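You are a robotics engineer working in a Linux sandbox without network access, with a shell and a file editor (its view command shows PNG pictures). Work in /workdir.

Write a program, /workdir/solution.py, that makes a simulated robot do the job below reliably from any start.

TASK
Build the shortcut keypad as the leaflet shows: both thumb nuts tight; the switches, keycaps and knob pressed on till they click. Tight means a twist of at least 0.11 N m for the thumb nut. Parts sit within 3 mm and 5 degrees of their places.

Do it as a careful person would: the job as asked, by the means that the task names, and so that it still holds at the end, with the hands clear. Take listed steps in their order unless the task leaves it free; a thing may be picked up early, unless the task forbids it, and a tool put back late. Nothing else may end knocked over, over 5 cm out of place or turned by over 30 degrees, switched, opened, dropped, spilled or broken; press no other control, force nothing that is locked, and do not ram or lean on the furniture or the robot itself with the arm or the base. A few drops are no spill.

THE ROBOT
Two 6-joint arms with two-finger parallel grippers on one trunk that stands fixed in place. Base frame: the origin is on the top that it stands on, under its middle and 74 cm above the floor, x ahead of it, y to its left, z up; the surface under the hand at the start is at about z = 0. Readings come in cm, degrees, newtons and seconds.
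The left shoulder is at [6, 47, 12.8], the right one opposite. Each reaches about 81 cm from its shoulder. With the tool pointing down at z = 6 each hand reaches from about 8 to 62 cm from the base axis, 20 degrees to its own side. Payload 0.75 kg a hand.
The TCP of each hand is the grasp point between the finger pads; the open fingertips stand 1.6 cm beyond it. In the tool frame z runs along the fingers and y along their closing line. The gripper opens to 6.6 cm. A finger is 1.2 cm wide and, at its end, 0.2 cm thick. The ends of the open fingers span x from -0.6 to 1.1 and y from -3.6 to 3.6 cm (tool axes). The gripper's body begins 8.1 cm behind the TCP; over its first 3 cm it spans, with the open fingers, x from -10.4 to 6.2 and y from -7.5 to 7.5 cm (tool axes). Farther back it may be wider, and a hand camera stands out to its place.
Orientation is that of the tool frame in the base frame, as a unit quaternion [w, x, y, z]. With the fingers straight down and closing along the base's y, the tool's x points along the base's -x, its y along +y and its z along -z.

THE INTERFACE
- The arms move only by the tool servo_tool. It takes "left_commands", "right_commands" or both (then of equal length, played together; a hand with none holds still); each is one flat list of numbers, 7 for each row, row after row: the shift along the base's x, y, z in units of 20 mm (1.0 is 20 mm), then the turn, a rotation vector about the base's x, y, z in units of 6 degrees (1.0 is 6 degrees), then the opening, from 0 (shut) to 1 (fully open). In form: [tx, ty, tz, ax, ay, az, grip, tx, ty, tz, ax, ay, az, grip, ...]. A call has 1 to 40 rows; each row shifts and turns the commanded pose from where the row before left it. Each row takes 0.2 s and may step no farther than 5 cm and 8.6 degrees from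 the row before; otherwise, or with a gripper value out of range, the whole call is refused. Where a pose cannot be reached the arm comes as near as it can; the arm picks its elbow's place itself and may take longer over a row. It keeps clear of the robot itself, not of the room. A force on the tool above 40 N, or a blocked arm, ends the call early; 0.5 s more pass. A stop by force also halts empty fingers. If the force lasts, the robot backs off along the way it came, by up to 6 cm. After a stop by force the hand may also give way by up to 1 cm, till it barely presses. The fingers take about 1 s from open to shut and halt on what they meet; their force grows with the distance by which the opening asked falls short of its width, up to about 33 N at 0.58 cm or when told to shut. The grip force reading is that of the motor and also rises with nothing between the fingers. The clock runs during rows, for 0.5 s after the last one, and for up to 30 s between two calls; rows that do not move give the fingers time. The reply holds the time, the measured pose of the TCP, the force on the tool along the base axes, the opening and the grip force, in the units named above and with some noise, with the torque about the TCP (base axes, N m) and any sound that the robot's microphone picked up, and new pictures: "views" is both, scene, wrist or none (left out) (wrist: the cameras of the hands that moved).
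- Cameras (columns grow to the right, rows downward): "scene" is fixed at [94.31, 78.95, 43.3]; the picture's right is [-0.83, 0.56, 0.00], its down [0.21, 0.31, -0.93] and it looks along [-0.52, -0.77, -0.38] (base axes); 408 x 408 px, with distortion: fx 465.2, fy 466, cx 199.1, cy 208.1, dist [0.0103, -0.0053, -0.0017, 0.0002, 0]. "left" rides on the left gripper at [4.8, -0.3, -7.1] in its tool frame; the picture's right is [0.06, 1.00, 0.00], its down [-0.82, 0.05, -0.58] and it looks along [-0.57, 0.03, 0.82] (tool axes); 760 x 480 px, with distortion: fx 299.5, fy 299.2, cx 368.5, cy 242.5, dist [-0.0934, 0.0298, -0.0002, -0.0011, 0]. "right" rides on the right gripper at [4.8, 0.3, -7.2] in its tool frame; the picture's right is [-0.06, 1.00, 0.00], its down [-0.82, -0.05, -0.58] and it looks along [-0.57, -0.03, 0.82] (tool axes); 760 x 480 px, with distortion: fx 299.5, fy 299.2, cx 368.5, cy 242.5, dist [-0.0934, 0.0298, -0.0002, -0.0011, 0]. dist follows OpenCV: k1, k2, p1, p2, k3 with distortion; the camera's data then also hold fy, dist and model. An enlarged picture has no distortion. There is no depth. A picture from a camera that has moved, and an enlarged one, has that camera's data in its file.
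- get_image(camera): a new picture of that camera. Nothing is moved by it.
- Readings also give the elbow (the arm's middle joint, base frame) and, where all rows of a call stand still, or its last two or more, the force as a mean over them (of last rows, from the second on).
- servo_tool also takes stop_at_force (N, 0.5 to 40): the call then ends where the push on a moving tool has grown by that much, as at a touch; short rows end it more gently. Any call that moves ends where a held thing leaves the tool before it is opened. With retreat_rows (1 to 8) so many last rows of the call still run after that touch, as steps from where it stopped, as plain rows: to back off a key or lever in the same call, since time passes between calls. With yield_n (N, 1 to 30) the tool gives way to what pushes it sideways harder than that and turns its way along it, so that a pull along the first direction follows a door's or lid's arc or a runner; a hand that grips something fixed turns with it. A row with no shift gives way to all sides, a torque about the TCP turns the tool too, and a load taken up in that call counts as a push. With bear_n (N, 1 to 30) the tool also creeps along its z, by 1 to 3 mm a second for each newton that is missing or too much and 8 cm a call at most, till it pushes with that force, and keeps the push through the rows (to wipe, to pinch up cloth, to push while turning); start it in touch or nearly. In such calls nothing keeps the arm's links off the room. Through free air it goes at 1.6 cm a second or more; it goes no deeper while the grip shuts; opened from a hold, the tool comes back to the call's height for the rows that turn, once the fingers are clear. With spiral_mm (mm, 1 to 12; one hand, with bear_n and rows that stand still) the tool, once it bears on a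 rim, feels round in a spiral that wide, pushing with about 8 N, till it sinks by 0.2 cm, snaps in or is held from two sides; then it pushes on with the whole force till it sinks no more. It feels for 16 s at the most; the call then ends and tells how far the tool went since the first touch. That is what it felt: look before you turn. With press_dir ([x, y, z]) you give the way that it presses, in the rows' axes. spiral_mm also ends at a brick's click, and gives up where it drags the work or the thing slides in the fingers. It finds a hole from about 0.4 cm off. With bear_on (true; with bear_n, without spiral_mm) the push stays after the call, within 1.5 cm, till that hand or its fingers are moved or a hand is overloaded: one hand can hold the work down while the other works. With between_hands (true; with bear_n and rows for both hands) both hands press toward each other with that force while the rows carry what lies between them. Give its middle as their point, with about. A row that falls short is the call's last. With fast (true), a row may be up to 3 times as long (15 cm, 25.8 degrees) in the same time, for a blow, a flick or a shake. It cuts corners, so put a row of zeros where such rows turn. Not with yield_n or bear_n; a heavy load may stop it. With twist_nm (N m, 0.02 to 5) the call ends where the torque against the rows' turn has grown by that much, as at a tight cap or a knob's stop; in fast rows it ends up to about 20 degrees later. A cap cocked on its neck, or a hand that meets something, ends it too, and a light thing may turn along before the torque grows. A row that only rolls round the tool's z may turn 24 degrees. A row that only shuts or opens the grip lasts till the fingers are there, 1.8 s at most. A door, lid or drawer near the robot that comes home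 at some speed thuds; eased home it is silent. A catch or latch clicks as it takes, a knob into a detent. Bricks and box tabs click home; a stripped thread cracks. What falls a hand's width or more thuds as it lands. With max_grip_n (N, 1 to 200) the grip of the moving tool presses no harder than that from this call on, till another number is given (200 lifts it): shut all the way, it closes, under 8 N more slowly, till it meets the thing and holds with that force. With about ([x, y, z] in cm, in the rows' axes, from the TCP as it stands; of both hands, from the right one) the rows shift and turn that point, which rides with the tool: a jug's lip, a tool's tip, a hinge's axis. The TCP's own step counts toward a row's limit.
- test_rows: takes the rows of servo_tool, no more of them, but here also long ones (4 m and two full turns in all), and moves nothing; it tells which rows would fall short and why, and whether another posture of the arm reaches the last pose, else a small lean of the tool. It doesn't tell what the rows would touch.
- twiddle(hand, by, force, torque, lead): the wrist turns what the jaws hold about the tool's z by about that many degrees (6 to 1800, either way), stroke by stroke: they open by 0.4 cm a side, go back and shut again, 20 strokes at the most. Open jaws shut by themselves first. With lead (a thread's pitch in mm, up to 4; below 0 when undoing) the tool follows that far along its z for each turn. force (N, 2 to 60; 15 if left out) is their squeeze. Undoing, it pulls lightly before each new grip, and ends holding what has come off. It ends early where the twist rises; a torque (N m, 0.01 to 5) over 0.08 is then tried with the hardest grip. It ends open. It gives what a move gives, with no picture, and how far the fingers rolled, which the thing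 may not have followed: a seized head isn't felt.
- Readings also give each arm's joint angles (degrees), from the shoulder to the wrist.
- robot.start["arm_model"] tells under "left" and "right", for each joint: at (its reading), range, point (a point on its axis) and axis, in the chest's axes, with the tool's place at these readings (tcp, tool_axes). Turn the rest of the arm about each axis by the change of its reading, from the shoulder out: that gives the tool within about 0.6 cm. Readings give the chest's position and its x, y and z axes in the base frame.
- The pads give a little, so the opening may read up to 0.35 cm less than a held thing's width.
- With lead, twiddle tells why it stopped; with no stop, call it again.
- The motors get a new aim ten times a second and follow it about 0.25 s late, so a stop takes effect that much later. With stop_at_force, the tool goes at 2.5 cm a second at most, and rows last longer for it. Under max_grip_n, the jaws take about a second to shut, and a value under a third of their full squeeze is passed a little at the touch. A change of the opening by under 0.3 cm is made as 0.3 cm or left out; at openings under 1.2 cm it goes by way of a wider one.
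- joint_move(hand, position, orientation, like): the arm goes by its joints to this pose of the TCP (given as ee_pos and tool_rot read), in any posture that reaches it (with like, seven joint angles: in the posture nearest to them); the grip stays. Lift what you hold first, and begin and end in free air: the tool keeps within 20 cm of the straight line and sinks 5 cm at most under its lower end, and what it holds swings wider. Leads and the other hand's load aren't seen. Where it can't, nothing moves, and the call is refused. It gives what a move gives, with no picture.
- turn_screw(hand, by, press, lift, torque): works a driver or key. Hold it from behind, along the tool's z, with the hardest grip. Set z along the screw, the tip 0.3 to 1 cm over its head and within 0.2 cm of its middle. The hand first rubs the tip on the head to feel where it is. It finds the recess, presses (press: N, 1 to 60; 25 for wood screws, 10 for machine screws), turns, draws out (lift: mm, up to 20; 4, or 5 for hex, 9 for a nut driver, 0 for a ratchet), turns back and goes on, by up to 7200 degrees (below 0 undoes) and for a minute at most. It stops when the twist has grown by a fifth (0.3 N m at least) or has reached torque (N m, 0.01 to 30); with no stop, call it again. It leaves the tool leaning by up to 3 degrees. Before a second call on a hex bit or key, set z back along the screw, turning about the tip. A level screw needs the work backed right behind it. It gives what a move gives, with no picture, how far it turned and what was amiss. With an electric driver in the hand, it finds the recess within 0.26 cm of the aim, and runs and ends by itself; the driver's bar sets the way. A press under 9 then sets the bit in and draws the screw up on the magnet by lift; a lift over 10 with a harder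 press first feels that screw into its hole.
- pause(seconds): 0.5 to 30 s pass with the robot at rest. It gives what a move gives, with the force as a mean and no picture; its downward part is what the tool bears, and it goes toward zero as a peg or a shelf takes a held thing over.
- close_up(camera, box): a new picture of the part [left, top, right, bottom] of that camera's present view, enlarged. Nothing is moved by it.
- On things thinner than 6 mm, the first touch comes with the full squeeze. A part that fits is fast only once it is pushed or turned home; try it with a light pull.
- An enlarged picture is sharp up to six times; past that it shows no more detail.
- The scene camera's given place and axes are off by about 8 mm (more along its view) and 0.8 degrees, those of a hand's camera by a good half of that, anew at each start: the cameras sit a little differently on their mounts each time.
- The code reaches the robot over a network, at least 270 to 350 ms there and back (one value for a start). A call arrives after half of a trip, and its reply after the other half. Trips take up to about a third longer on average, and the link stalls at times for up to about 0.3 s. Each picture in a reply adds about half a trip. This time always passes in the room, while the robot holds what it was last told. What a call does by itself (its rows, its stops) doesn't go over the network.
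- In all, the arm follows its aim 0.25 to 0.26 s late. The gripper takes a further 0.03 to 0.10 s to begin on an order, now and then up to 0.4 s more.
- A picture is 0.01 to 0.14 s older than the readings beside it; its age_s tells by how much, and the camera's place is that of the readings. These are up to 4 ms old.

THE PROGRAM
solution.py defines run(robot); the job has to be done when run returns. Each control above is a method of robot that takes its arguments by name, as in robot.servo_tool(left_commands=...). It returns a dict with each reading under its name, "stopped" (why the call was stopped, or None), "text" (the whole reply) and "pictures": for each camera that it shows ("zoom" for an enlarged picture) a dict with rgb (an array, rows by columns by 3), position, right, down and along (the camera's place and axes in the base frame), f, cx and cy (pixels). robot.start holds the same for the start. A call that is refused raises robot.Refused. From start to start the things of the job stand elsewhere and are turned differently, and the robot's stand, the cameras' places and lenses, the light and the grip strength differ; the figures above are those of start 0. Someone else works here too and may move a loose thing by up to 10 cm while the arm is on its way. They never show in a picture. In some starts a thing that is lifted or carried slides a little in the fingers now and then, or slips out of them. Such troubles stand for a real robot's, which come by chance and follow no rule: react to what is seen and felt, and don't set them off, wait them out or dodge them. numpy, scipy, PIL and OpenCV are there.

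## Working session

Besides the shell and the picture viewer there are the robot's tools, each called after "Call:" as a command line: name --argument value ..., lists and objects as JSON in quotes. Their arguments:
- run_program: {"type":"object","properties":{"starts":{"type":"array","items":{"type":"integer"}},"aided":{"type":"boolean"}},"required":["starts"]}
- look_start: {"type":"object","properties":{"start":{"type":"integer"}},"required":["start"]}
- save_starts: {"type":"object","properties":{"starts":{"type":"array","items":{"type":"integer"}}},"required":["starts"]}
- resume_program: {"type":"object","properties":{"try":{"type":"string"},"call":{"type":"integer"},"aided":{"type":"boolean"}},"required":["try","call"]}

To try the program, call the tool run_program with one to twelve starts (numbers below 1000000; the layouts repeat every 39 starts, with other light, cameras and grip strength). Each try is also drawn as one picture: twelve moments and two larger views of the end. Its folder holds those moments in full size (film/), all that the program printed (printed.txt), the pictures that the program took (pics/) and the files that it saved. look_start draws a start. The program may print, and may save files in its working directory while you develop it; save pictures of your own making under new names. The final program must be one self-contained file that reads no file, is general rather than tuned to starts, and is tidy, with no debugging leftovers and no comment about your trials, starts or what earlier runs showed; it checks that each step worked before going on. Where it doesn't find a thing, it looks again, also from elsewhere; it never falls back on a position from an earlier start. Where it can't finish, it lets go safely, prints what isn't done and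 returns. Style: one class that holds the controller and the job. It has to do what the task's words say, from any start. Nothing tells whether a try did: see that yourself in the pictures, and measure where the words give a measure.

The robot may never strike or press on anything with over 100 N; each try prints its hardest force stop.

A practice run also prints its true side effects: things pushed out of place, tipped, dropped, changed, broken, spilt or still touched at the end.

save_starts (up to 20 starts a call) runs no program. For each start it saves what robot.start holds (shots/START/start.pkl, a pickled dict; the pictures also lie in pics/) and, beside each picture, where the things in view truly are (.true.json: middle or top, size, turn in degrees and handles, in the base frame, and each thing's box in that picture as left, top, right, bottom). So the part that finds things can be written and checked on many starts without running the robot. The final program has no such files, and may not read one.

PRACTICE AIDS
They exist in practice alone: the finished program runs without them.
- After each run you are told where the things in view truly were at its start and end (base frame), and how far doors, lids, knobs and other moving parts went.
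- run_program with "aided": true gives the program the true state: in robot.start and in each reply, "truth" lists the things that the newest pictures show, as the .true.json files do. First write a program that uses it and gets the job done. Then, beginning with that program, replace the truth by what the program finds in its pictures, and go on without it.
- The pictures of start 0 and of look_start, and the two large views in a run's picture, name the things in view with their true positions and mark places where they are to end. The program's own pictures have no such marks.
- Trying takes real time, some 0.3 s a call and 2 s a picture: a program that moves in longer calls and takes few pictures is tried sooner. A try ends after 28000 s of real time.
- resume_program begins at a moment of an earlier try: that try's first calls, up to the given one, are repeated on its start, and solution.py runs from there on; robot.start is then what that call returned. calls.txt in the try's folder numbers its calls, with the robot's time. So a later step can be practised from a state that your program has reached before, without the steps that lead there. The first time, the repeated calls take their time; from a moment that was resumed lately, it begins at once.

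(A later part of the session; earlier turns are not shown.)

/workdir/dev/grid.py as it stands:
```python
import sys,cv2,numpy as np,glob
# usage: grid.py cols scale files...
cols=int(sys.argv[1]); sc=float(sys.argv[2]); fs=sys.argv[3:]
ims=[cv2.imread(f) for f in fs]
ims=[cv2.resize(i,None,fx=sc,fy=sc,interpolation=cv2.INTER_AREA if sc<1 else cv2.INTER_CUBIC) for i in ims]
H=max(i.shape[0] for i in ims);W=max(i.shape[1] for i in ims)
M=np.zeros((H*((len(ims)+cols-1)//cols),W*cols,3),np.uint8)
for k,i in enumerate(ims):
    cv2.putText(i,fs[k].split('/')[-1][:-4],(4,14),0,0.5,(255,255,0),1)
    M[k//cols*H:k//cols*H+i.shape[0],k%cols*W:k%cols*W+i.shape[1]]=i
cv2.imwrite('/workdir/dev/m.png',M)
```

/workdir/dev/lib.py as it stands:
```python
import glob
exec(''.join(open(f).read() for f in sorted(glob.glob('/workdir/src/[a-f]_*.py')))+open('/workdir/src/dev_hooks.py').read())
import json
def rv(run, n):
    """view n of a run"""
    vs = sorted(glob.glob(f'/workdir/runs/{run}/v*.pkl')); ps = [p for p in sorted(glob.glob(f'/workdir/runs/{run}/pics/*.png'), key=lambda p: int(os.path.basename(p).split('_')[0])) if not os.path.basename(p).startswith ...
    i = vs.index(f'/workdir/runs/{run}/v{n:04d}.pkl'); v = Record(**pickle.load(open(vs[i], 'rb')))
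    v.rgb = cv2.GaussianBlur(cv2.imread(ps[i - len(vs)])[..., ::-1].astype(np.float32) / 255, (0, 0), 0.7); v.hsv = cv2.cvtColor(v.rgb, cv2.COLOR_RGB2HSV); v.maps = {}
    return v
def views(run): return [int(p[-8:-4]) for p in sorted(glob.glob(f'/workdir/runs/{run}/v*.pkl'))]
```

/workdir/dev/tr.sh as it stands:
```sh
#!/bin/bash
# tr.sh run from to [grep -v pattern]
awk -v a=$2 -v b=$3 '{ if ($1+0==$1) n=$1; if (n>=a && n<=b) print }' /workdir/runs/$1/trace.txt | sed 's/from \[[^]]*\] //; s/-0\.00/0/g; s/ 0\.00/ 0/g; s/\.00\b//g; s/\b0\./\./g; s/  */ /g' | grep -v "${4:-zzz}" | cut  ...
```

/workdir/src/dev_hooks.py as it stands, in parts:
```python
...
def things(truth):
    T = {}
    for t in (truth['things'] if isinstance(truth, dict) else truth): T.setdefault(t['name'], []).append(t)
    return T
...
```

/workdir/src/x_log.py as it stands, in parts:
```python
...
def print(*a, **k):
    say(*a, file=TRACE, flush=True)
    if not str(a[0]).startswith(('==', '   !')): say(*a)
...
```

Call:
run_program --starts '[35,36,37,38,39,79,86,51,89,97,95,99]' --aided true

```text
start 35: the program ran to its end; ended at 1644 s after 829 calls; force stops 0; side effects: none; picture: runs/036_start35/film.png
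truly, at the start (base frame, cm): keypad case middle [50.5, -7.9, 1.6], turned 62.0 degrees; brass weight middle [59.0, -33.1, 0.9], turned 85.0 degrees; keypad board middle [53.0, -32.7, 2.0], turned 85.0 degrees; switch plate middle [45.9, -32.1, 1.5], turned 85.0 degrees; thumb nut middle [56.2, 12.1, 1.1], turned 94.0 degrees; thumb nut middle [55.8, 18.6, 1.1], turned 94.0 degrees; key switch middle [50.2, 11.2, 1.2], turned 94.0 degrees; key switch middle [49.9, 16.2, 1.2], turned 94.0 degrees; key switch middle [49.6, 21.2, 1.2], turned 94.0 degrees; key switch middle [49.2, 26.2, 1.2], turned 94.0 degrees; red keycap middle [43.8, 20.8, 1.0], turned 94.0 degrees; yellow keycap middle [44.5, 10.8, 1.0], turned 94.0 degrees; green keycap middle [43.4, 25.8, 1.0], turned 94.0 degrees; blue keycap middle [44.1, 15.8, 1.0], turned 94.0 degrees; volume knob middle [55.3, 25.6, 1.3], turned 94.0 degrees; leaflet middle [22.1, -5.7, 13.3], turned 106.0 degrees
truly, at the end (base frame, cm): keypad case middle [32.4, 15.0, 1.6], turned 105.0 degrees; switch plate middle [32.3, 15.0, 2.0], turned 106.0 degrees; thumb nut middle [34.2, 6.6, 3.0], turned 96.0 degrees; thumb nut middle [29.6, 23.2, 3.0], turned 92.0 degrees; key switch middle [31.9, 16.8, 2.5], turned 106.0 degrees; red keycap middle [33.8, 9.8, 3.5], turned 106.0 degrees; yellow keycap middle [33.2, 12.2, 3.5], turned 106.0 degrees; green keycap middle [32.5, 14.5, 3.5], turned 105.0 degrees; blue keycap middle [31.9, 16.8, 3.5], turned 105.0 degrees; volume knob middle [31.0, 19.9, 3.3], turned 106.0 degrees; yellow t-shirt middle [32.9, 40.2, 3.1], its own corners (two of the hem, then the upper outer ends) [[29.5, 43.0, 0.2], [35.3, 41.9, 0.1], [41.5, 43.4, 0.1], [28.1, 36.5, 0.1]], the middle of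 its top edge [38.5, 38.6, 2.2], 20% lying open; keypad board tray middle [52.3, -32.6, 0.7], turned 85.0 degrees; keypad switch tray middle [50.4, 18.8, 0.6], turned 94.0 degrees; folded yellow t-shirt middle [49.2, 64.7, 3.5], turned 91.0 degrees; folded yellow t-shirt middle [48.2, 64.3, 1.4], turned 89.0 degrees; shirt tray middle [49.5, 64.2, 0.6], turned 90.0 degrees
flip ['switch']
flipped at 470
The keypad is built.
mounted 14 cpu 115

start 36: the program ran to its end; ended at 1703 s after 846 calls; force stops 0; side effects: none; picture: runs/036_start36/film.png
truly, at the start (base frame, cm): keypad case middle [50.6, -7.9, 1.6], turned 94.0 degrees; brass weight middle [58.6, -32.8, 0.9], turned 96.0 degrees; keypad board middle [52.6, -33.4, 2.0], turned 96.0 degrees; switch plate middle [45.4, -34.2, 1.5], turned 96.0 degrees; thumb nut middle [55.3, 12.7, 1.1], turned 93.0 degrees; thumb nut middle [54.9, 19.2, 1.1], turned 93.0 degrees; key switch middle [49.4, 11.9, 1.2], turned 93.0 degrees; key switch middle [49.1, 16.9, 1.2], turned 93.0 degrees; key switch middle [48.8, 21.8, 1.2], turned 93.0 degrees; key switch middle [48.5, 26.8, 1.2], turned 93.0 degrees; red keycap middle [43.0, 21.5, 1.0], turned 93.0 degrees; yellow keycap middle [43.6, 11.5, 1.0], turned 93.0 degrees; green keycap middle [42.7, 26.5, 1.0], turned 93.0 degrees; blue keycap middle [43.3, 16.5, 1.0], turned 93.0 degrees; volume knob middle [54.5, 26.2, 1.3], turned 93.0 degrees; leaflet middle [18.0, -6.8, 13.3], turned 96.0 degrees
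truly, at the end (base frame, cm): keypad case middle [34.5, 2.9, 1.6], turned 89.0 degrees; switch plate middle [34.5, 2.8, 2.0], turned 89.0 degrees; thumb nut middle [33.8, -5.7, 3.0], turned 78.0 degrees; thumb nut middle [34.2, 11.5, 3.0], turned 75.0 degrees; key switch middle [34.4, 2.2, 2.5], turned 89.0 degrees; key switch middle [34.5, 4.6, 2.5], turned 89.0 degrees; red keycap middle [34.3, -2.6, 3.5], turned 88.0 degrees; yellow keycap middle [34.4, -0.2, 3.5], turned 88.0 degrees; green keycap middle [34.4, 2.2, 3.5], turned 88.0 degrees; blue keycap middle [34.5, 4.6, 3.5], turned 89.0 degrees; volume knob middle [34.6, 8.0, 3.3], turned 99.0 degrees; yellow t-shirt middle [32.9, 40.2, 3.1], its own corners (two of the hem, then the upper outer ends) [[29.5, 43.0, 0.2], [35.3, 41.9, 0.1], [41.5, 43.4, 0.1], [28.1, 36.5, 0.1]], the middle of its top edge [38.5, 38.6, 2.2], 20% lying open; keypad board tray middle [51.7, -33.5, 0.7], turned 96.0 degrees; keypad switch tray middle [49.7, 19.4, 0.6], turned 93.0 degrees; folded yellow t-shirt middle [49.2, 64.7, 3.5], turned 91.0 degrees; folded yellow t-shirt middle [48.2, 64.3, 1.4], turned 89.0 degrees
flip ['knob']
Setback with the thumb nut: the thumb nut is not where it was expected.
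flipped at 803
The keypad is built.
mounted 14 cpu 71

start 37: the program ran to its end; ended at 1516 s after 775 calls; force stops 0; side effects: none; picture: runs/036_start37/film.png
truly, at the start (base frame, cm): keypad case middle [51.0, -7.2, 1.6], turned 86.0 degrees; brass weight middle [60.3, -35.9, 0.9], turned 85.0 degrees; keypad board middle [54.3, -35.4, 2.0], turned 85.0 degrees; switch plate middle [47.1, -34.8, 1.5], turned 85.0 degrees; thumb nut middle [56.7, 11.2, 1.1], turned 77.0 degrees; thumb nut middle [58.1, 17.5, 1.1], turned 77.0 degrees; key switch middle [50.7, 12.1, 1.2], turned 77.0 degrees; key switch middle [51.8, 16.9, 1.2], turned 77.0 degrees; key switch middle [53.0, 21.8, 1.2], turned 77.0 degrees; key switch middle [54.1, 26.7, 1.2], turned 77.0 degrees; red keycap middle [47.3, 23.1, 1.0], turned 77.0 degrees; yellow keycap middle [45.1, 13.4, 1.0], turned 77.0 degrees; green keycap middle [48.4, 28.0, 1.0], turned 77.0 degrees; blue keycap middle [46.2, 18.2, 1.0], turned 77.0 degrees; volume knob middle [59.7, 24.4, 1.3], turned 77.0 degrees; leaflet middle [20.2, -4.7, 13.3], turned 93.0 degrees
truly, at the end (base frame, cm): keypad case middle [35.6, 2.9, 1.6], turned 91.0 degrees; switch plate middle [35.5, 2.9, 2.0], turned 91.0 degrees; thumb nut middle [35.3, -5.7, 3.0], turned 57.0 degrees; thumb nut middle [34.9, 11.5, 3.0], turned 57.0 degrees; key switch middle [35.6, -0.1, 2.5], turned 91.0 degrees; red keycap middle [35.7, -2.5, 3.5], turned 91.0 degrees; yellow keycap middle [35.6, -0.1, 3.5], turned 91.0 degrees; green keycap middle [35.6, 2.3, 3.5], turned 91.0 degrees; blue keycap middle [35.5, 4.7, 3.5], turned 91.0 degrees; volume knob middle [35.5, 8.0, 3.3], turned -28.0 degrees; yellow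 t-shirt middle [32.9, 40.2, 3.1], its own corners (two of the hem, then the upper outer ends) [[29.5, 43.0, 0.2], [35.3, 41.9, 0.1], [41.5, 43.4, 0.1], [28.1, 36.5, 0.1]], the middle of its top edge [38.5, 38.6, 2.2], 20% lying open; keypad board tray middle [53.5, -35.3, 0.7], turned 85.0 degrees; keypad switch tray middle [53.2, 19.2, 0.6], turned 77.0 degrees; folded yellow t-shirt middle [49.2, 64.7, 3.5], turned 91.0 degrees; folded yellow t-shirt middle [48.2, 64.3, 1.4], turned 89.0 degrees; shirt tray middle [49.5, 64.2, 0.6], turned 90.0 degrees
flip []
The keypad is built.
mounted 14 cpu 81

start 38: the program ran to its end; ended at 1564 s after 818 calls; force stops 0; side effects: none; picture: runs/036_start38/film.png
truly, at the start (base frame, cm): keypad case middle [52.1, -7.3, 1.6], turned 66.0 degrees; brass weight middle [57.9, -32.5, 0.9], turned 86.0 degrees; keypad board middle [51.9, -32.1, 2.0], turned 86.0 degrees; switch plate middle [44.7, -31.5, 1.5], turned 86.0 degrees; thumb nut middle [55.0, 11.4, 1.1], turned 88.0 degrees; thumb nut middle [55.2, 17.9, 1.1], turned 88.0 degrees; key switch middle [48.9, 11.2, 1.2], turned 88.0 degrees; key switch middle [49.1, 16.2, 1.2], turned 88.0 degrees; key switch middle [49.3, 21.2, 1.2], turned 88.0 degrees; key switch middle [49.5, 26.2, 1.2], turned 88.0 degrees; red keycap middle [43.5, 21.4, 1.0], turned 88.0 degrees; yellow keycap middle [43.1, 11.4, 1.0], turned 88.0 degrees; green keycap middle [43.7, 26.4, 1.0], turned 88.0 degrees; blue keycap middle [43.3, 16.4, 1.0], turned 88.0 degrees; volume knob middle [55.5, 24.9, 1.3], turned 88.0 degrees; leaflet middle [21.3, -4.3, 13.3], turned 97.0 degrees
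truly, at the end (base frame, cm): keypad case middle [35.4, 2.9, 1.6], turned 97.0 degrees; switch plate middle [35.3, 2.9, 2.0], turned 97.0 degrees; thumb nut middle [35.9, -5.7, 3.0], turned 78.0 degrees; thumb nut middle [33.8, 11.4, 3.0], turned 83.0 degrees; key switch middle [35.1, 4.7, 2.5], turned 97.0 degrees; red keycap middle [36.0, -2.4, 3.5], turned 97.0 degrees; yellow keycap middle [35.7, 0.0, 3.5], turned 97.0 degrees; green keycap middle [35.4, 2.4, 3.5], turned 97.0 degrees; blue keycap middle [35.1, 4.7, 3.5], turned 97.0 degrees; volume knob middle [34.7, 8.0, 3.3], turned 100.0 degrees; yellow t-shirt middle [32.9, 40.2, 3.1], its own corners (two of the hem, then the upper outer ends) [[29.5, 43.0, 0.2], [35.3, 41.9, 0.1], [41.5, 43.4, 0.1], [28.1, 36.5, 0.1]], the middle of its top edge [38.5, 38.6, 2.2], 20% lying open; keypad board tray middle [51.1, -32.0, 0.7], turned 86.0 degrees; keypad switch tray middle [50.0, 18.6, 0.6], turned 88.0 degrees; leaflet middle [21.3, -4.3, 13.3], turned 97.0 degrees
flip []
The keypad is built.
mounted 14 cpu 92

start 39: the program ran to its end; ended at 1817 s after 942 calls; force stops 0; side effects: none; picture: runs/036_start39/film.png
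truly, at the start (base frame, cm): keypad case middle [48.9, 7.2, 1.6], turned 65.0 degrees; brass weight middle [56.2, -17.9, 0.9], turned 103.0 degrees; keypad board middle [50.3, -19.2, 2.0], turned 103.0 degrees; switch plate middle [43.3, -20.8, 1.5], turned 103.0 degrees; thumb nut middle [60.2, 27.7, 1.1], turned 100.0 degrees; thumb nut middle [59.0, 34.1, 1.1], turned 100.0 degrees; key switch middle [54.4, 26.1, 1.2], turned 100.0 degrees; key switch middle [53.4, 31.0, 1.2], turned 100.0 degrees; key switch middle [52.5, 35.9, 1.2], turned 100.0 degrees; key switch middle [51.6, 40.9, 1.2], turned 100.0 degrees; red keycap middle [46.8, 34.9, 1.0], turned 100.0 degrees; yellow keycap middle [48.7, 25.1, 1.0], turned 100.0 degrees; green keycap middle [45.9, 39.8, 1.0], turned 100.0 degrees; blue keycap middle [47.7, 30.0, 1.0], turned 100.0 degrees; volume knob middle [57.7, 41.0, 1.3], turned 100.0 degrees; leaflet middle [22.0, 9.6, 13.3], turned 92.0 degrees
truly, at the end (base frame, cm): keypad case middle [38.1, 18.4, 1.6], turned 97.0 degrees; switch plate middle [38.1, 18.4, 2.0], turned 97.0 degrees; thumb nut middle [38.5, 9.8, 3.0], turned 82.0 degrees; thumb nut middle [36.6, 26.9, 3.0], turned 85.0 degrees; key switch middle [37.9, 20.2, 2.5], turned 97.0 degrees; key switch middle [38.2, 17.8, 2.5], turned 97.0 degrees; red keycap middle [38.7, 13.1, 3.5], turned 97.0 degrees; yellow keycap middle [38.5, 15.5, 3.5], turned 96.0 degrees; green keycap middle [38.2, 17.8, 3.5], turned 97.0 degrees; blue keycap middle [37.9, 20.2, 3.5], turned 97.0 degrees; volume knob middle [37.5, 23.5, 3.3], turned 97.0 degrees; keypad switch tray middle [53.8, 33.6, 0.6], turned 100.0 degrees; keypad board tray middle [49.1, -19.5, 0.7], turned 103.0 degrees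; yellow t-shirt middle [32.9, 55.2, 3.1], its own corners (two of the hem, then the upper outer ends) [[29.5, 58.0, 0.2], [35.3, 56.9, 0.1], [41.5, 58.4, 0.1], [28.1, 51.5, 0.1]], the middle of its top edge [38.5, 53.6, 2.2], 20% lying open; leaflet middle [22.0, 9.6, 13.3], turned 92.0 degrees
flip []
Setback with the switch plate: the switch plate does not go onto its seat.
Setback with the thumb nut: the thumb nut does not go onto its seat.
Setback with the key switch: the key switch is not where it was expected.
The keypad is built.
mounted 14 cpu 114

start 79: the program ran to its end; ended at 1350 s after 713 calls; force stops 0; side effects: none; picture: runs/036_start79/film.png
truly, at the start (base frame, cm): keypad case middle [43.8, -1.9, 1.6], turned 89.0 degrees; brass weight middle [52.7, -28.0, 0.9], turned 90.0 degrees; keypad board middle [46.7, -27.9, 2.0], turned 90.0 degrees; switch plate middle [39.5, -27.9, 1.5], turned 90.0 degrees; thumb nut middle [53.6, 17.3, 1.1], turned 93.0 degrees; thumb nut middle [53.2, 23.8, 1.1], turned 93.0 degrees; key switch middle [47.7, 16.4, 1.2], turned 93.0 degrees; key switch middle [47.4, 21.4, 1.2], turned 93.0 degrees; key switch middle [47.1, 26.4, 1.2], turned 93.0 degrees; key switch middle [46.8, 31.4, 1.2], turned 93.0 degrees; red keycap middle [41.3, 26.1, 1.0], turned 93.0 degrees; yellow keycap middle [41.9, 16.1, 1.0], turned 93.0 degrees; green keycap middle [41.0, 31.0, 1.0], turned 93.0 degrees; blue keycap middle [41.6, 21.1, 1.0], turned 93.0 degrees; volume knob middle [52.8, 30.8, 1.3], turned 93.0 degrees; leaflet middle [16.0, 0.8, 13.3], turned 90.0 degrees
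truly, at the end (base frame, cm): keypad case middle [32.8, 1.4, 1.6], turned 89.0 degrees; switch plate middle [32.8, 1.3, 2.0], turned 89.0 degrees; thumb nut middle [32.1, -7.2, 3.0], turned 74.0 degrees; thumb nut middle [32.4, 10.0, 3.0], turned 74.0 degrees; key switch middle [32.8, 0.7, 2.5], turned 89.0 degrees; key switch middle [32.7, -1.7, 2.5], turned 89.0 degrees; key switch middle [32.8, 3.1, 2.5], turned 89.0 degrees; red keycap middle [32.7, -4.1, 3.5], turned 89.0 degrees; yellow keycap middle [32.7, -1.7, 3.5], turned 89.0 degrees; green keycap middle [32.8, 0.7, 3.5], turned 89.0 degrees; blue keycap middle [32.8, 3.1, 3.5], turned 89.0 degrees; volume knob middle [32.9, 6.4, 3.3], turned 86.0 degrees; keypad board tray middle [46.1, -27.9, 0.7], turned 89.0 degrees; keypad switch tray middle [48.0, 23.9, 0.6], turned 93.0 degrees; leaflet middle [16.0, 0.8, 13.3], turned 90.0 degrees
flip []
The keypad is built.
mounted 14 cpu 53

start 86: the program ran to its end; ended at 1445 s after 762 calls; force stops 0; side effects: none; picture: runs/036_start86/film.png
truly, at the start (base frame, cm): keypad case middle [46.3, -6.3, 1.6], turned 95.0 degrees; brass weight middle [54.2, -38.0, 0.9], turned 73.0 degrees; keypad board middle [48.4, -36.3, 2.0], turned 73.0 degrees; switch plate middle [41.6, -34.2, 1.5], turned 73.0 degrees; thumb nut middle [53.6, 11.7, 1.1], turned 82.0 degrees; thumb nut middle [54.5, 18.2, 1.1], turned 82.0 degrees; key switch middle [47.6, 12.0, 1.2], turned 82.0 degrees; key switch middle [48.3, 17.0, 1.2], turned 82.0 degrees; key switch middle [49.0, 22.0, 1.2], turned 82.0 degrees; key switch middle [49.6, 26.9, 1.2], turned 82.0 degrees; red keycap middle [43.2, 22.7, 1.0], turned 82.0 degrees; yellow keycap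 middle [41.9, 12.8, 1.0], turned 82.0 degrees; green keycap middle [43.9, 27.7, 1.0], turned 82.0 degrees; blue keycap middle [42.5, 17.8, 1.0], turned 82.0 degrees; volume knob middle [55.5, 25.1, 1.3], turned 82.0 degrees; leaflet middle [17.3, -7.0, 13.3], turned 90.0 degrees
truly, at the end (base frame, cm): keypad case middle [32.5, 1.2, 1.6], turned 88.0 degrees; switch plate middle [32.4, 1.2, 2.0], turned 88.0 degrees; thumb nut middle [31.6, -7.4, 3.0], turned 47.0 degrees; thumb nut middle [32.3, 9.8, 3.0], turned 69.0 degrees; red keycap middle [32.2, -4.2, 3.5], turned 87.0 degrees; yellow keycap middle [32.3, -1.8, 3.5], turned 87.0 degrees; green keycap middle [32.4, 0.6, 3.5], turned 87.0 degrees; blue keycap middle [32.5, 2.9, 3.5], turned 88.0 degrees; volume knob middle [32.7, 6.3, 3.3], turned 86.0 degrees; keypad board tray middle [47.7, -36.0, 0.7], turned 73.0 degrees; yellow t-shirt middle [27.9, 40.2, 3.1], its own corners (two of the hem, then the upper outer ends) [[24.5, 43.0, 0.2], [30.3, 41.9, 0.1], [36.5, 43.4, 0.1], [23.1, 36.5, 0.1]], the middle of its top edge [33.5, 38.6, 2.2], 20% lying open; keypad switch tray middle [49.6, 19.3, 0.6], turned 82.0 degrees; folded yellow t-shirt middle [44.2, 64.7, 3.5], turned 91.0 degrees; folded yellow t-shirt middle [43.2, 64.3, 1.4], turned 89.0 degrees; shirt tray middle [44.5, 64.2, 0.6], turned 90.0 degrees; leaflet middle [17.3, -7.0, 13.3], turned 90.0 degrees
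flip []
Setback with the brass weight: the right hand was stopped (stopped in row 8 (right hand): the held thing left the tool; the commanded pose is now the measured one).
Setback with the knob: the knob is not where it was expected.
The keypad is built.
mounted 14 cpu 63

start 51: the program ran to its end; ended at 1593 s after 807 calls; force stops 0; side effects: none; picture: runs/036_start51/film.png
truly, at the start (base frame, cm): keypad case middle [52.4, 2.5, 1.6], turned 90.0 degrees; brass weight middle [59.3, -21.6, 0.9], turned 94.0 degrees; keypad board middle [53.3, -22.1, 2.0], turned 94.0 degrees; switch plate middle [46.2, -22.6, 1.5], turned 94.0 degrees; thumb nut middle [55.0, 21.2, 1.1], turned 82.0 degrees; thumb nut middle [55.8, 27.7, 1.1], turned 82.0 degrees; key switch middle [49.0, 21.5, 1.2], turned 82.0 degrees; key switch middle [49.6, 26.5, 1.2], turned 82.0 degrees; key switch middle [50.3, 31.4, 1.2], turned 82.0 degrees; key switch middle [50.9, 36.4, 1.2], turned 82.0 degrees; red keycap middle [44.5, 32.2, 1.0], turned 82.0 degrees; yellow keycap middle [43.2, 22.3, 1.0], turned 82.0 degrees; green keycap middle [45.2, 37.2, 1.0], turned 82.0 degrees; blue keycap middle [43.9, 27.2, 1.0], turned 82.0 degrees; volume knob middle [56.8, 34.6, 1.3], turned 82.0 degrees; leaflet middle [21.2, 0.4, 13.3], turned 104.0 degrees
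truly, at the end (base frame, cm): keypad case middle [39.0, 5.6, 1.6], turned 104.0 degrees; switch plate middle [39.1, 5.5, 2.0], turned 104.0 degrees; thumb nut middle [40.6, -2.9, 3.0], turned 90.0 degrees; thumb nut middle [36.5, 13.8, 3.0], turned 92.0 degrees; key switch middle [39.2, 4.9, 2.5], turned 104.0 degrees; key switch middle [39.8, 2.6, 2.5], turned 104.0 degrees; key switch middle [38.6, 7.3, 2.5], turned 104.0 degrees; red keycap middle [40.4, 0.3, 3.5], turned 104.0 degrees; yellow keycap middle [39.8, 2.6, 3.5], turned 104.0 degrees; green keycap middle [39.2, 4.9, 3.5], turned 104.0 degrees; blue keycap middle [38.6, 7.3, 3.5], turned 104.0 degrees; volume knob middle [37.8, 10.5, 3.3], turned 159.0 degrees; keypad switch tray middle [50.7, 28.8, 0.6], turned 82.0 degrees; yellow t-shirt middle [32.9, 50.2, 3.1], its own corners (two of the hem, then the upper outer ends) [[29.5, 53.0, 0.2], [35.3, 51.9, 0.1], [41.5, 53.4, 0.1], [28.1, 46.5, 0.1]], the middle of its top edge [38.5, 48.6, 2.2], 20% lying open; keypad board tray middle [52.6, -22.1, 0.7], turned 94.0 degrees; folded yellow t-shirt middle [48.2, 74.3, 1.4], turned 89.0 degrees
flip ['knob']
Setback with the key switch: the key switch is not where it was expected.
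flipped at 740
The keypad is built.
mounted 14 cpu 87

start 89: the program ran to its end; ended at 1740 s after 813 calls; force stops 0; side effects: none; picture: runs/036_start89/film.png
truly, at the start (base frame, cm): keypad case middle [52.1, -7.6, 1.6], turned 98.0 degrees; brass weight middle [59.4, -35.0, 0.9], turned 79.0 degrees; keypad board middle [53.4, -33.9, 2.0], turned 79.0 degrees; switch plate middle [46.4, -32.6, 1.5], turned 79.0 degrees; thumb nut middle [58.7, 11.8, 1.1], turned 88.0 degrees; thumb nut middle [59.0, 18.3, 1.1], turned 88.0 degrees; key switch middle [52.7, 11.5, 1.2], turned 88.0 degrees; key switch middle [52.9, 16.5, 1.2], turned 88.0 degrees; key switch middle [53.1, 21.5, 1.2], turned 88.0 degrees; key switch middle [53.2, 26.5, 1.2], turned 88.0 degrees; red keycap middle [47.3, 21.7, 1.0], turned 88.0 degrees; yellow keycap middle [46.9, 11.7, 1.0], turned 88.0 degrees; green keycap middle [47.4, 26.7, 1.0], turned 88.0 degrees; blue keycap middle [47.1, 16.7, 1.0], turned 88.0 degrees; volume knob middle [59.2, 25.3, 1.3], turned 88.0 degrees; leaflet middle [22.3, -5.5, 13.3], turned 97.0 degrees
truly, at the end (base frame, cm): keypad case middle [37.1, 2.9, 1.6], turned 101.0 degrees; keypad board middle [37.0, 2.9, 2.3], turned 101.0 degrees; switch plate middle [37.0, 2.8, 2.0], turned 101.0 degrees; thumb nut middle [38.1, -5.7, 3.0], turned 60.0 degrees; thumb nut middle [35.0, 11.2, 3.0], turned 58.0 degrees; key switch middle [36.7, 4.6, 2.5], turned 101.0 degrees; key switch middle [37.6, -0.1, 2.5], turned 100.0 degrees; key switch middle [37.1, 2.2, 2.5], turned 11.0 degrees; key switch middle [38.0, -2.5, 2.5], turned 11.0 degrees; red keycap middle [38.0, -2.5, 3.5], turned 101.0 degrees; yellow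 keycap middle [37.6, -0.1, 3.5], turned 101.0 degrees; green keycap middle [36.6, 9.3, 3.1], turned -95.0 degrees; blue keycap middle [47.1, 16.7, 1.0], turned 88.0 degrees; volume knob middle [59.2, 25.3, 1.3], turned 88.0 degrees; yellow t-shirt middle [32.9, 40.2, 3.1], its own corners (two of the hem, then the upper outer ends) [[29.5, 43.0, 0.2], [35.3, 41.9, 0.1], [41.5, 43.4, 0.1], [28.1, 36.5, 0.1]], the middle of its top edge [38.5, 38.6, 2.2], 20% lying open; keypad board tray middle [52.7, -33.8, 0.7], turned 79.0 degrees
flip []
Setback with the key switch: the key switch is not where it was expected.
Setback with the green keycap: the green keycap is not where it was expected.
Setback with the green keycap: the fingers do not get down beside the green keycap.
Setback with the green keycap: the green keycap is not where it seemed to be.
Setback with the green keycap: no loose green keycap is to be seen.
Setback with the green keycap: no loose green keycap is to be seen.
Setback with the green keycap: no loose green keycap is to be seen.
Setback with the green keycap: no loose green keycap is to be seen.
Setback with the green keycap: no loose green keycap is to be seen.
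Setback with the green keycap: no loose green keycap is to be seen.
Setback with the green keycap: no loose green keycap is to be seen.
Setback with the green keycap: no loose green keycap is to be seen.
Setback with the green keycap: no loose green keycap is to be seen.
Stopped, as the green keycap could not be mounted. Not mounted: green keycap, blue keycap, knob.
mounted 11 cpu 172

start 97: the program ran to its end; ended at 1476 s after 798 calls; force stops 0; side effects: none; picture: runs/036_start97/film.png
truly, at the start (base frame, cm): keypad case middle [51.7, -7.3, 1.6], turned 75.0 degrees; brass weight middle [59.8, -35.3, 0.9], turned 77.0 degrees; keypad board middle [54.0, -34.0, 2.0], turned 77.0 degrees; switch plate middle [47.0, -32.3, 1.5], turned 77.0 degrees; thumb nut middle [57.1, 11.9, 1.1], turned 92.0 degrees; thumb nut middle [56.8, 18.4, 1.1], turned 92.0 degrees; key switch middle [51.1, 11.2, 1.2], turned 92.0 degrees; key switch middle [50.9, 16.2, 1.2], turned 92.0 degrees; key switch middle [50.7, 21.2, 1.2], turned 92.0 degrees; key switch middle [50.4, 26.2, 1.2], turned 92.0 degrees; red keycap middle [44.9, 20.9, 1.0], turned 92.0 degrees; yellow keycap middle [45.3, 10.9, 1.0], turned 92.0 degrees; green keycap middle [44.7, 25.9, 1.0], turned 92.0 degrees; blue keycap middle [45.1, 15.9, 1.0], turned 92.0 degrees; volume knob middle [56.5, 25.4, 1.3], turned 92.0 degrees; leaflet middle [21.4, -8.7, 13.3], turned 86.0 degrees
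truly, at the end (base frame, cm): keypad case middle [36.9, 7.8, 1.6], turned 93.0 degrees; switch plate middle [36.9, 7.8, 2.0], turned 93.0 degrees; thumb nut middle [36.9, -0.8, 3.0], turned 57.0 degrees; thumb nut middle [36.0, 16.4, 3.0], turned 78.0 degrees; key switch middle [37.0, 7.2, 2.5], turned 93.0 degrees; key switch middle [36.8, 9.6, 2.5], turned 93.0 degrees; red keycap middle [37.2, 2.4, 3.5], turned 93.0 degrees; yellow keycap middle [37.1, 4.8, 3.5], turned 93.0 degrees; green keycap middle [37.0, 7.2, 3.5], turned 93.0 degrees; blue keycap middle [36.8, 9.6, 3.5], turned 93.0 degrees; volume knob middle [36.6, 12.8, 3.3], turned 93.0 degrees; yellow t-shirt middle [32.9, 40.2, 3.1], its own corners (two of the hem, then the upper outer ends) [[29.5, 43.0, 0.2], [35.3, 41.9, 0.1], [41.5, 43.4, 0.1], [28.1, 36.5, 0.1]], the middle of its top edge [38.5, 38.6, 2.2], 20% lying open; keypad board tray middle [52.6, -33.6, 0.7], turned 77.0 degrees; keypad switch tray middle [51.6, 18.7, 0.6], turned 92.0 degrees; leaflet middle [21.4, -8.7, 13.3], turned 86.0 degrees
flip []
The keypad is built.
mounted 14 cpu 82

start 95: the program ran to its end; ended at 1459 s after 780 calls; force stops 0; side effects: none; picture: runs/036_start95/film.png
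truly, at the start (base frame, cm): keypad case middle [50.8, 2.8, 1.6], turned 97.0 degrees; brass weight middle [57.2, -23.0, 0.9], turned 92.0 degrees; keypad board middle [51.2, -23.3, 2.0], turned 92.0 degrees; switch plate middle [44.0, -23.6, 1.5], turned 92.0 degrees; thumb nut middle [56.3, 21.9, 1.1], turned 94.0 degrees; thumb nut middle [55.9, 28.4, 1.1], turned 94.0 degrees; key switch middle [50.4, 21.0, 1.2], turned 94.0 degrees; key switch middle [50.0, 26.0, 1.2], turned 94.0 degrees; key switch middle [49.7, 31.0, 1.2], turned 94.0 degrees; key switch middle [49.4, 36.0, 1.2], turned 94.0 degrees; red keycap middle [43.9, 30.6, 1.0], turned 94.0 degrees; yellow keycap middle [44.6, 20.6, 1.0], turned 94.0 degrees; green keycap middle [43.6, 35.6, 1.0], turned 94.0 degrees; blue keycap middle [44.3, 25.6, 1.0], turned 94.0 degrees; volume knob middle [55.4, 35.4, 1.3], turned 94.0 degrees; leaflet middle [21.5, 5.2, 13.3], turned 89.0 degrees
truly, at the end (base frame, cm): keypad case middle [36.1, 5.7, 1.6], turned 89.0 degrees; switch plate middle [36.1, 5.7, 2.0], turned 88.0 degrees; thumb nut middle [35.5, -2.9, 3.0], turned 72.0 degrees; thumb nut middle [35.8, 14.3, 3.0], turned 74.0 degrees; key switch middle [36.2, 7.5, 2.5], turned 89.0 degrees; red keycap middle [36.0, 0.3, 3.5], turned 89.0 degrees; yellow keycap middle [36.1, 2.7, 3.5], turned 88.0 degrees; green keycap middle [36.1, 5.1, 3.5], turned 88.0 degrees; blue keycap middle [36.2, 7.5, 3.5], turned 88.0 degrees; volume knob middle [36.3, 10.9, 3.3], turned 85.0 degrees; keypad switch tray middle [50.7, 28.6, 0.6], turned 94.0 degrees; yellow t-shirt middle [32.9, 50.2, 3.1], its own corners (two of the hem, then the upper outer ends) [[29.5, 53.0, 0.2], [35.3, 51.9, 0.1], [41.5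, 53.4, 0.1], [28.1, 46.5, 0.1]], the middle of its top edge [38.5, 48.6, 2.2], 20% lying open; keypad board tray middle [50.4, -23.3, 0.7], turned 92.0 degrees; leaflet middle [21.5, 5.2, 13.3], turned 89.0 degrees
flip []
The keypad is built.
mounted 14 cpu 64

start 99: the program ran to its end; ended at 1478 s after 754 calls; force stops 0; side effects: none; picture: runs/036_start99/film.png
truly, at the start (base frame, cm): keypad case middle [47.1, -6.5, 1.6], turned 112.0 degrees; brass weight middle [51.2, -32.5, 0.9], turned 96.0 degrees; keypad board middle [45.2, -33.2, 2.0], turned 96.0 degrees; switch plate middle [38.1, -34.0, 1.5], turned 96.0 degrees; thumb nut middle [53.3, 11.6, 1.1], turned 87.0 degrees; thumb nut middle [53.6, 18.0, 1.1], turned 87.0 degrees; key switch middle [47.2, 11.4, 1.2], turned 87.0 degrees; key switch middle [47.5, 16.4, 1.2], turned 87.0 degrees; key switch middle [47.8, 21.4, 1.2], turned 87.0 degrees; key switch middle [48.1, 26.4, 1.2], turned 87.0 degrees; red keycap middle [42.0, 21.7, 1.0], turned 87.0 degrees; yellow keycap middle [41.5, 11.7, 1.0], turned 87.0 degrees; green keycap middle [42.3, 26.7, 1.0], turned 87.0 degrees; blue keycap middle [41.7, 16.7, 1.0], turned 87.0 degrees; volume knob middle [54.0, 25.0, 1.3], turned 87.0 degrees; leaflet middle [16.6, -9.0, 13.3], turned 88.0 degrees
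truly, at the end (base frame, cm): keypad case middle [32.2, 0.8, 1.6], turned 90.0 degrees; switch plate middle [32.2, 0.8, 2.0], turned 90.0 degrees; thumb nut middle [31.7, -7.8, 3.0], turned 76.0 degrees; thumb nut middle [31.7, 9.4, 3.0], turned 79.0 degrees; key switch middle [32.2, 0.2, 2.5], turned 90.0 degrees; key switch middle [32.1, 2.6, 2.5], turned 90.0 degrees; red keycap middle [32.2, -4.6, 3.5], turned 90.0 degrees; yellow keycap middle [32.2, -2.2, 3.5], turned 90.0 degrees; green keycap middle [32.2, 0.2, 3.5], turned 90.0 degrees; blue keycap middle [32.1, 2.6, 3.5], turned 90.0 degrees; volume knob middle [32.1, 5.9, 3.3], turned 91.0 degrees; keypad board tray middle [44.5, -33.3, 0.7], turned 96.0 degrees; yellow t-shirt middle [27.9, 40.2, 3.1], its own corners (two of the hem, then the upper outer ends) [[24.5, 43.0, 0.2], [30.3, 41.9, 0.1], [36.5, 43.4, 0.1], [23.1, 36.5, 0.1]], the middle of its top edge [33.5, 38.6, 2.2], 20% lying open; keypad switch tray middle [48.4, 18.8, 0.6], turned 87.0 degrees; leaflet middle [16.6, -9.0, 13.3], turned 88.0 degrees
flip []
Setback with the thumb nut: the thumb nut is not where it was expected.
The keypad is built.
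mounted 14 cpu 74
```

```bash
cd /workdir; grep -n "Setback\|== state" runs/036_start89/trace.txt | cut -c1-120 | head -30
```

```text
49:== state 15 before weight 0 t 52.2
123:== state 56 before board 1 t 144.5
177:== state 82 before plate 2 t 199.0
231:== state 109 before nut 3 t 256.1
392:== state 240 before nut 4 t 491.6
581:== state 392 before switch 5 t 779.6
623:Setback with the key switch: the key switch is not where it was expected.
715:== state 447 before switch 6 t 909.9
809:== state 487 before switch 7 t 984.8
902:== state 529 before switch 8 t 1074.9
980:== state 560 before red 9 t 1136.5
1026:== state 590 before yellow 10 t 1191.7
1081:== state 628 before green 11 t 1261.1
1122:Setback with the green keycap: the green keycap is not where it was expected.
1185:Setback with the green keycap: the fingers do not get down beside the green keycap.
1210:Setback with the green keycap: the green keycap is not where it seemed to be.
1308:Setback with the green keycap: no loose green keycap is to be seen.
1402:Setback with the green keycap: no loose green keycap is to be seen.
1499:Setback with the green keycap: no loose green keycap is to be seen.
1593:Setback with the green keycap: no loose green keycap is to be seen.
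1685:Setback with the green keycap: no loose green keycap is to be seen.
1772:Setback with the green keycap: no loose green keycap is to be seen.
1866:Setback with the green keycap: no loose green keycap is to be seen.
1960:Setback with the green keycap: no loose green keycap is to be seen.
2053:Setback with the green keycap: no loose green keycap is to be seen.
2060:== state 813 end t 1740.0
```

```bash
cd /workdir; W=200 dev/tr.sh 036_start89 638 678 | grep -v "fit green@\|fit green .*share \.[0-4]"
```

```text
 639 1287.6 > st l [47.39 26.80 2.34 0 0 -90.98] True (1.5 .1 .3 -.1) (1.2 -.3 1.1 -.1) F [3.1, -.9, -.2] sp 12.3
 640 1289.1 clasp green 1.73 F [-1.0, .1, 1.2]
 641 1291.6 > mv l [47.39 26.80 6.84 0 0 -90.98] err [.01 .03 .17 -.11 -.37 .10] F [-2.3, .4, -1.4] sp 11.2 load z 5.04
 642 1291.6 . held green True share .79 n 218 moved [0 -.03 -.02 .16 -.03 .06] at [47.45 27.22 5.02 -.06 .08 89.31] true [47.5, 26.8, 5.6] 88.0 0 d [-.05 .42]
 643 1296.9 > mv l [37.40 2.71 7.98 .04 -.45 -79.58] err [-.13 .14 -.04 .11 .02 .14] F [-4.9, 8.7, -4.2] sp 3.0 load z 5.96
 644 1296.9 . held green True share 1 n 68 moved [.01 .01 0 -.01 -.01 0] at [37.23 3.26 5.96 .12 .01 100.76] true [37.0, 2.4, 6.4] 100.0 0 d [.23 .86]
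 644 1296.9 . fit case+plate+jaws [37.18 3.71 .13 .09 .49 100.90] share .98 n 93 true [37.0, 2.9, 1.6] 101.0 0 d [.18 .81]
 644 1296.9 . level [37.25 3.70 0 0 0 100.90] twist [1.64 -2.39 .90] lift -.18
 645 1299.7 > mv l [37.40 2.71 6.39 .03 -.44 -79.30] err [-.16 .12 -.13 .12 .19 .01] F [1.2, -3.2, .1] sp 3.4 load z 4.28
 646 1299.7 . held green True share .93 n 66 moved [0 0 0 .01 -.01 .02] at [37.19 3.24 4.28 .13 .20 100.94] true [37.0, 2.4, 4.8] 100.0 1 d [.19 .84]
 646 1299.7 . fit case+plate+jaws [37.24 3.68 .03 .03 .02 100.90] share 1 n 91 true [37.0, 2.9, 1.6] 101.0 0 d [.24 .78]
 646 1299.7 . level [37.24 3.68 0 0 0 100.90] twist [1.65 -2.43 .90] lift -.20
 646 1299.7 lower_on left [-.60 0 0 0 0 0]
 649 1306.6 > st l [37.40 2.69 5.69 .03 -.45 -79.32] True (1.0 -1.4 3.9 .0) (.5 -.5 -1.0 .0) (-.1 .1 -1.2 .0) F [3.5, -4.1, 1.4] sp 3.6
 650 1308.7 > mv l [37.40 2.69 4.84 .03 -.45 -79.32] err [0 0 .25 -.19 -.19 .04] F [-7.1, 10.1, 3.7] sp 3.8 load z 3.10
 651 1310.7 > mv l [37.40 2.69 4.67 .03 -.45 -79.32] err [.04 -.03 .41 -.26 -.27 .03] F [-6.9, 10.2, 7.0] sp 3.8 load z 3.09
 652 1312.8 > mv l [37.37 2.71 4.37 .03 -.45 -79.32] err [.06 -.05 .70 -.33 -.36 -.13] F [-3.0, 5.6, 13.4] sp 3.9 load z 3.08
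 653 1314.9 > mv l [37.43 2.66 5.07 -.30 -.81 -79.45] err [.09 -.11 .38 -.22 -.27 0] F [-1.8, 2.2, -1.3] sp 3.8 load z 3.46
 653 1314.9 release left 2.50
 655 1318.8 > mv l [37.52 2.56 7.93 -.52 -1.08 -79.45] err [.09 -.04 -.02 -.13 -.34 0] F [.7, -2.1, .0] sp 3.1
 656 1318.8 . fit green [37.43 2.94 2.97 0 -.01 101.71] share 0 n 9 true [36.6, 9.3, 3.1] -95.0 93 d [.83 -6.36]
Setback with the green keycap: the green keycap is not where it was expected.
 656 1318.8 recover
 657 1321.7 > mv l [37.61 2.52 10 -.65 -1.42 -79.45] err [.01 .03 -.09 0 0 0] F [6.3, -7.3, .8] sp 2.5
 657 1321.7 bring_case 3
 657 1321.7 press_on green -.60
 657 1321.7 find_part left green
 658 1329.4 > mv l [37.50 .79 16.39 -20 0 90] err [-.04 -.08 -.16 -.22 .14 -.11] F [7.0, -8.3, 3.4] sp 4.1
 659 1329.4 . fit green [36.80 11.33 .20 0 0 88.80] share 0 n 0 true [36.6, 9.3, 3.1] -95.0 93 d [.20 2.03]
 659 1329.4 . fit green [36.80 11.33 .20 0 0 148.80] share 0 n 0 true [36.6, 9.3, 3.1] -95.0 93 d [.20 2.03]
 659 1329.4 . fit green [27.03 6.77 .19 .01 .02 88.58] share .57 n 8 true [36.6, 9.3, 3.1] -95.0 93 d [-9.57 -2.53]
 659 1329.4 . fit green [26.98 6.91 .21 -.01 .01 150.36] share .50 n 9 true [36.6, 9.3, 3.1] -95.0 93 d [-9.62 -2.39]
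 659 1329.4 spot_part view green [37.50 2.93 .20] 22 -> None
 659 1329.4 . fit green [36.97 10.13 2.28 .01 -.01 89.31] share .65 n 22 true [36.6, 9.3, 3.1] -95.0 93 d [.37 .83]
 659 1329.4 . fit green [36.86 10.10 2.26 -.02 .01 158.66] share .50 n 20 true [36.6, 9.3, 3.1] -95.0 93 d [.26 .80]
 659 1329.4 . fit green [27.98 5.66 2.30 -.01 .03 121.44] share .57 n 8 true [36.6, 9.3, 3.1] -95.0 93 d [-8.62 -3.64]
 659 1329.4 . fit green [27.87 5.75 2.31 .02 .01 -172.78] share .62 n 10 true [36.6, 9.3, 3.1] -95.0 93 d [-8.73 -3.55]
 659 1329.4 spot_part view green [37.50 2.93 2.30] 15 -> [37.01 9.90 2.30 0 0 85]
 659 1329.4 choose_grasp left green [37.01 9.90 2.30 0 0 85] () -> ([37.01 9.90 2.30 0 0 85],[.33 0 1.85 0 0 0])
 660 1334.5 > mv l [37.04 10.23 8.15 0 0 85] err [.11 .03 .35 -.34 -.09 .05] F [4.6, -4.0, 1.0] sp 8.6
 661 1334.5 . fit case+plate+jaws [37.25 3.55 .04 -.62 .18 101.16] share 1 n 107 true [37.1, 2.9, 1.6] 101.0 0 d [.15 .65]
 661 1334.5 . level [37.28 3.64 0 0 0 101.16] twist [2.19 -2.07 .88] lift -.17
 661 1334.5 spot_part view green [37.01 9.90 2.30] 2.50 -> [36.82 10.18 2.30 0 0 87.28]
 662 1334.5 study left green [37.01 9.90 2.30 0 0 85] [0 0 0] -> ..
 662 1334.5 tumble left (green,90) [36.82 10.13 2.34 0 0 86.03]
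 662 1334.5 pick left (green,90) [36.82 10.13 2.34 0 0 86.03] [.92 0 1.73 0 32 0]
 663 1341.2 > mv l [36.88 11.04 9.07 -31.92 2.21 86.03] err [.06 -.11 .34 -.19 -.18 -.28] F [1.0, -.4, -.2] sp 9.2
 664 1341.2 . fit case+plate+jaws [37.23 3.05 .21 -1.22 .37 100.15] share 1 n 129 true [37.1, 2.9, 1.6] 101.0 0 d [.13 .15]
 664 1341.2 . level [37.28 3.25 0 0 0 100.15] twist [3.26 -1.40 .85] lift -.22
 666 1345.0 > mv l [36.97 10.73 6.07 -31.87 2.83 84.92] err [-.03 .03 -.10 .04 .25 -.08] F [-1.9, .2, -1.6] sp 7.2
 667 1345.0 . fit case+plate+jaws [37.28 3.13 .05 -.12 .06 100.35] share .97 n 113 true [37.1, 2.9, 1.6] 101.0 0 d [.18 .23]
 667 1345.0 . level [37.28 3.14 0 0 0 100.35] twist [3.38 -1.34 .84] lift -.25
 669 1348.6 > mv l [36.94 10.62 4.05 -31.88 2.72 85.12] err [.12 -.32 .66 -.78 .01 -.16] F [.4, 1.5, 11.1] sp 5.8
Setback with the green keycap: the fingers do not get down beside the green keycap.
 669 1348.6 recover
 670 1351.3 > mv l [37.06 10.30 10 -32.66 2.83 84.94] err [.13 -.12 0 -.01 .05 -.44] F [.7, -2.7, .0] sp 10.0
 670 1351.3 bring_case 3
 670 1351.3 press_on green -.60
 670 1351.3 find_part left green
 671 1354.7 > mv l [36.82 7.98 16.39 -20 0 90] err [-.11 .01 -.23 .09 .37 -.16] F [2.1, -1.5, -.4] sp 9.4
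 672 1354.7 . fit green [36.82 10.83 .20 0 0 118.80] share 0 n 0 true [36.6, 9.3, 3.1] -95.0 93 d [.22 1.53]
 672 1354.7 . fit green [36.82 10.83 .20 0 0 178.80] share 0 n 0 true [36.6, 9.3, 3.1] -95.0 93 d [.22 1.53]
 672 1354.7 spot_part view green [36.82 10.13 .20] 22 -> None
 672 1354.7 . fit green [36.97 10.83 2.32 .02 -.01 91.86] share .53 n 13 true [36.6, 9.3, 3.1] -95.0 93 d [.37 1.53]
 672 1354.7 . fit green [28.51 5.81 2.32 .02 .07 96.37] share .65 n 27 true [36.6, 9.3, 3.1] -95.0 93 d [-8.09 -3.49]
 672 1354.7 spot_part view green [36.82 10.13 2.30] 15 -> [37.02 10.24 2.30 0 0 90.14]
 672 1354.7 choose_grasp left green [37.02 10.24 2.30 0 0 90.14] () -> ([37.02 10.24 2.30 0 0 90.14],[.33 0 1.85 0 0 0])
 673 1359.7 > mv l [37.02 10.57 8.15 0 0 90.14] err [.05 .01 .09 -.22 -.13 .29] F [.2, .3, -.6] sp 8.6
 674 1359.7 . fit case+plate+jaws [37.31 3.79 -.24 1.06 -.12 101.11] share 1 n 108 true [37.1, 2.9, 1.6] 101.0 0 d [.21 .89]
 674 1359.7 . level [37.29 3.63 0 0 0 101.11] twist [2.60 -2.06 .87] lift -.13
 674 1359.7 spot_part view green [37.02 10.24 2.30] 2.50 -> None
Setback with the green keycap: the green keycap is not where it seemed to be.
 675 1359.7 recover
 676 1366.1 > mv l [37.07 10.58 10 -1.27 -.01 90.43] err [0 .03 -.21 0 0 .16] F [-.9, 1.3, -2.0] sp 8.8
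 676 1366.1 bring_case 3
 676 1366.1 press_on green -.60
 676 1366.1 find_part left green
 677 1370.3 > mv l [53.80 17.38 16.39 -20 0 90] err [.02 .04 -.77 .33 .63 .23] F [15.2, -6.3, 3.3] sp 1.8
 678 1370.3 . fit tray [54.05 19.55 .21 .23 -.70 87.46] share 1 n 175 true [53.8, 19.0, .6] 88.0 0 d [.25 .55]
 678 1370.3 . level [53.86 19.49 0 0 0 87.46] twist [2.05 -1.59 .87] lift -.33
 678 1370.3 . fit green [34.96 9.69 .45 0 0 117.46] share 0 n 0 true [36.6, 9.3, 3.1] -95.0 93 d [-1.64 .39]
 678 1370.3 spot_part view green [53.86 19.49 .45] 22 -> None
```

```bash
cd /workdir/dev; cat > t62.py <<'E'
from lib import *
import sys
run,a,b,part=sys.argv[1],int(sys.argv[2]),int(sys.argv[3]),sys.argv[4]
L=pickle.load(open(f'/workdir/runs/{run}/log.pkl','rb'))
for n in range(a,b+1):
    name,k,r=L[n-1]; T=things(r['truth']) if r.get('truth') else {}
    rows=np.reshape(k.get('left_commands',k.get('right_commands',[0]*7)),(-1,7))
    print(n,name,r.get('t'),r.get('left_ee_pos'),r.get('left_contact_force'),r.get('left_opening'),r.get('heard'),'rows',len(rows),(rows[:,:3].sum(0)*2).round(2),rows[-1,6].round(2),[(t['centre'],t['yaw'],t['tilt']) for nm in T if part in nm for t in T[nm]])
E
python3 t62.py 036_start89 645 656 green; python3 grid.py 2 1 ../runs/036_start89/v0646.jpg ../runs/036_start89/v0656.jpg ../runs/036_start89/v0668.jpg ../runs/036_start89/v0674.jpg
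```

```text
645 servo_tool 1299.7 [37.24, 2.83, 6.44] [1.2, -3.2, 0.1] 1.73 None rows 6 [ 0.1  -0.12 -1.45] 0.0 [([37.0, 2.4, 4.8], 100.0, 1)]
646 get_image None None None None None rows 1 [0 0 0] 0 [([37.0, 2.4, 4.8], 100.0, 1)]
647 servo_tool 1302.5 [37.5, 2.55, 6.28] [4.7, -5.6, 1.8] 1.73 None rows 6 [ 0.08 -0.08 -0.61] 0.0 [([37.2, 2.1, 4.6], 100.0, 1)]
648 servo_tool 1304.5 [37.45, 2.64, 5.79] [6.5, -9.5, 1.9] 1.73 None rows 6 [-0.02  0.03 -0.11] 0.0 [([37.2, 2.2, 4.1], 100.0, 1)]
649 servo_tool 1306.6 [37.39, 2.7, 5.77] [3.5, -4.1, 1.4] 1.73 None rows 6 [-0.01  0.01  0.05] 0.0 [([37.1, 2.3, 4.1], 100.0, 0)]
650 servo_tool 1308.7 [37.4, 2.69, 5.29] [-7.1, 10.1, 3.7] 1.73 None rows 6 [-0.03  0.23 -2.19] 0.0 [([37.1, 2.3, 3.6], 100.0, 0)]
651 servo_tool 1310.7 [37.44, 2.66, 5.28] [-6.9, 10.2, 7.0] 1.73 None rows 6 [ 0.   -0.   -0.17] 0.0 [([37.2, 2.2, 3.6], 100.0, 0)]
652 servo_tool 1312.8 [37.43, 2.66, 5.27] [-3.0, 5.6, 13.4] 1.73 None rows 6 [-0.24 -0.14 -0.3 ] 0.0 [([37.2, 2.2, 3.6], 100.0, 1)]
653 servo_tool 1314.9 [37.52, 2.55, 5.65] [-1.8, 2.2, -1.3] 1.73 None rows 6 [ 0.32 -0.14  2.08] 0.0 [([37.2, 2.1, 4.0], 100.0, 1)]
654 servo_tool 1316.4 [37.52, 2.56, 5.63] [4.8, -5.6, 2.1] 3.02 None rows 2 [0. 0. 0.] 0.45 [([36.6, 9.4, 3.1], -95.0, 94)]
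655 servo_tool 1318.8 [37.61, 2.52, 8.11] [0.7, -2.1, 0.0] 3.02 None rows 7 [ 0.03 -0.02  2.87] 0.45 [([36.6, 9.3, 3.1], -95.0, 93)]
656 get_image None None None None None rows 1 [0 0 0] 0 [([36.6, 9.3, 3.1], -95.0, 93)]
```

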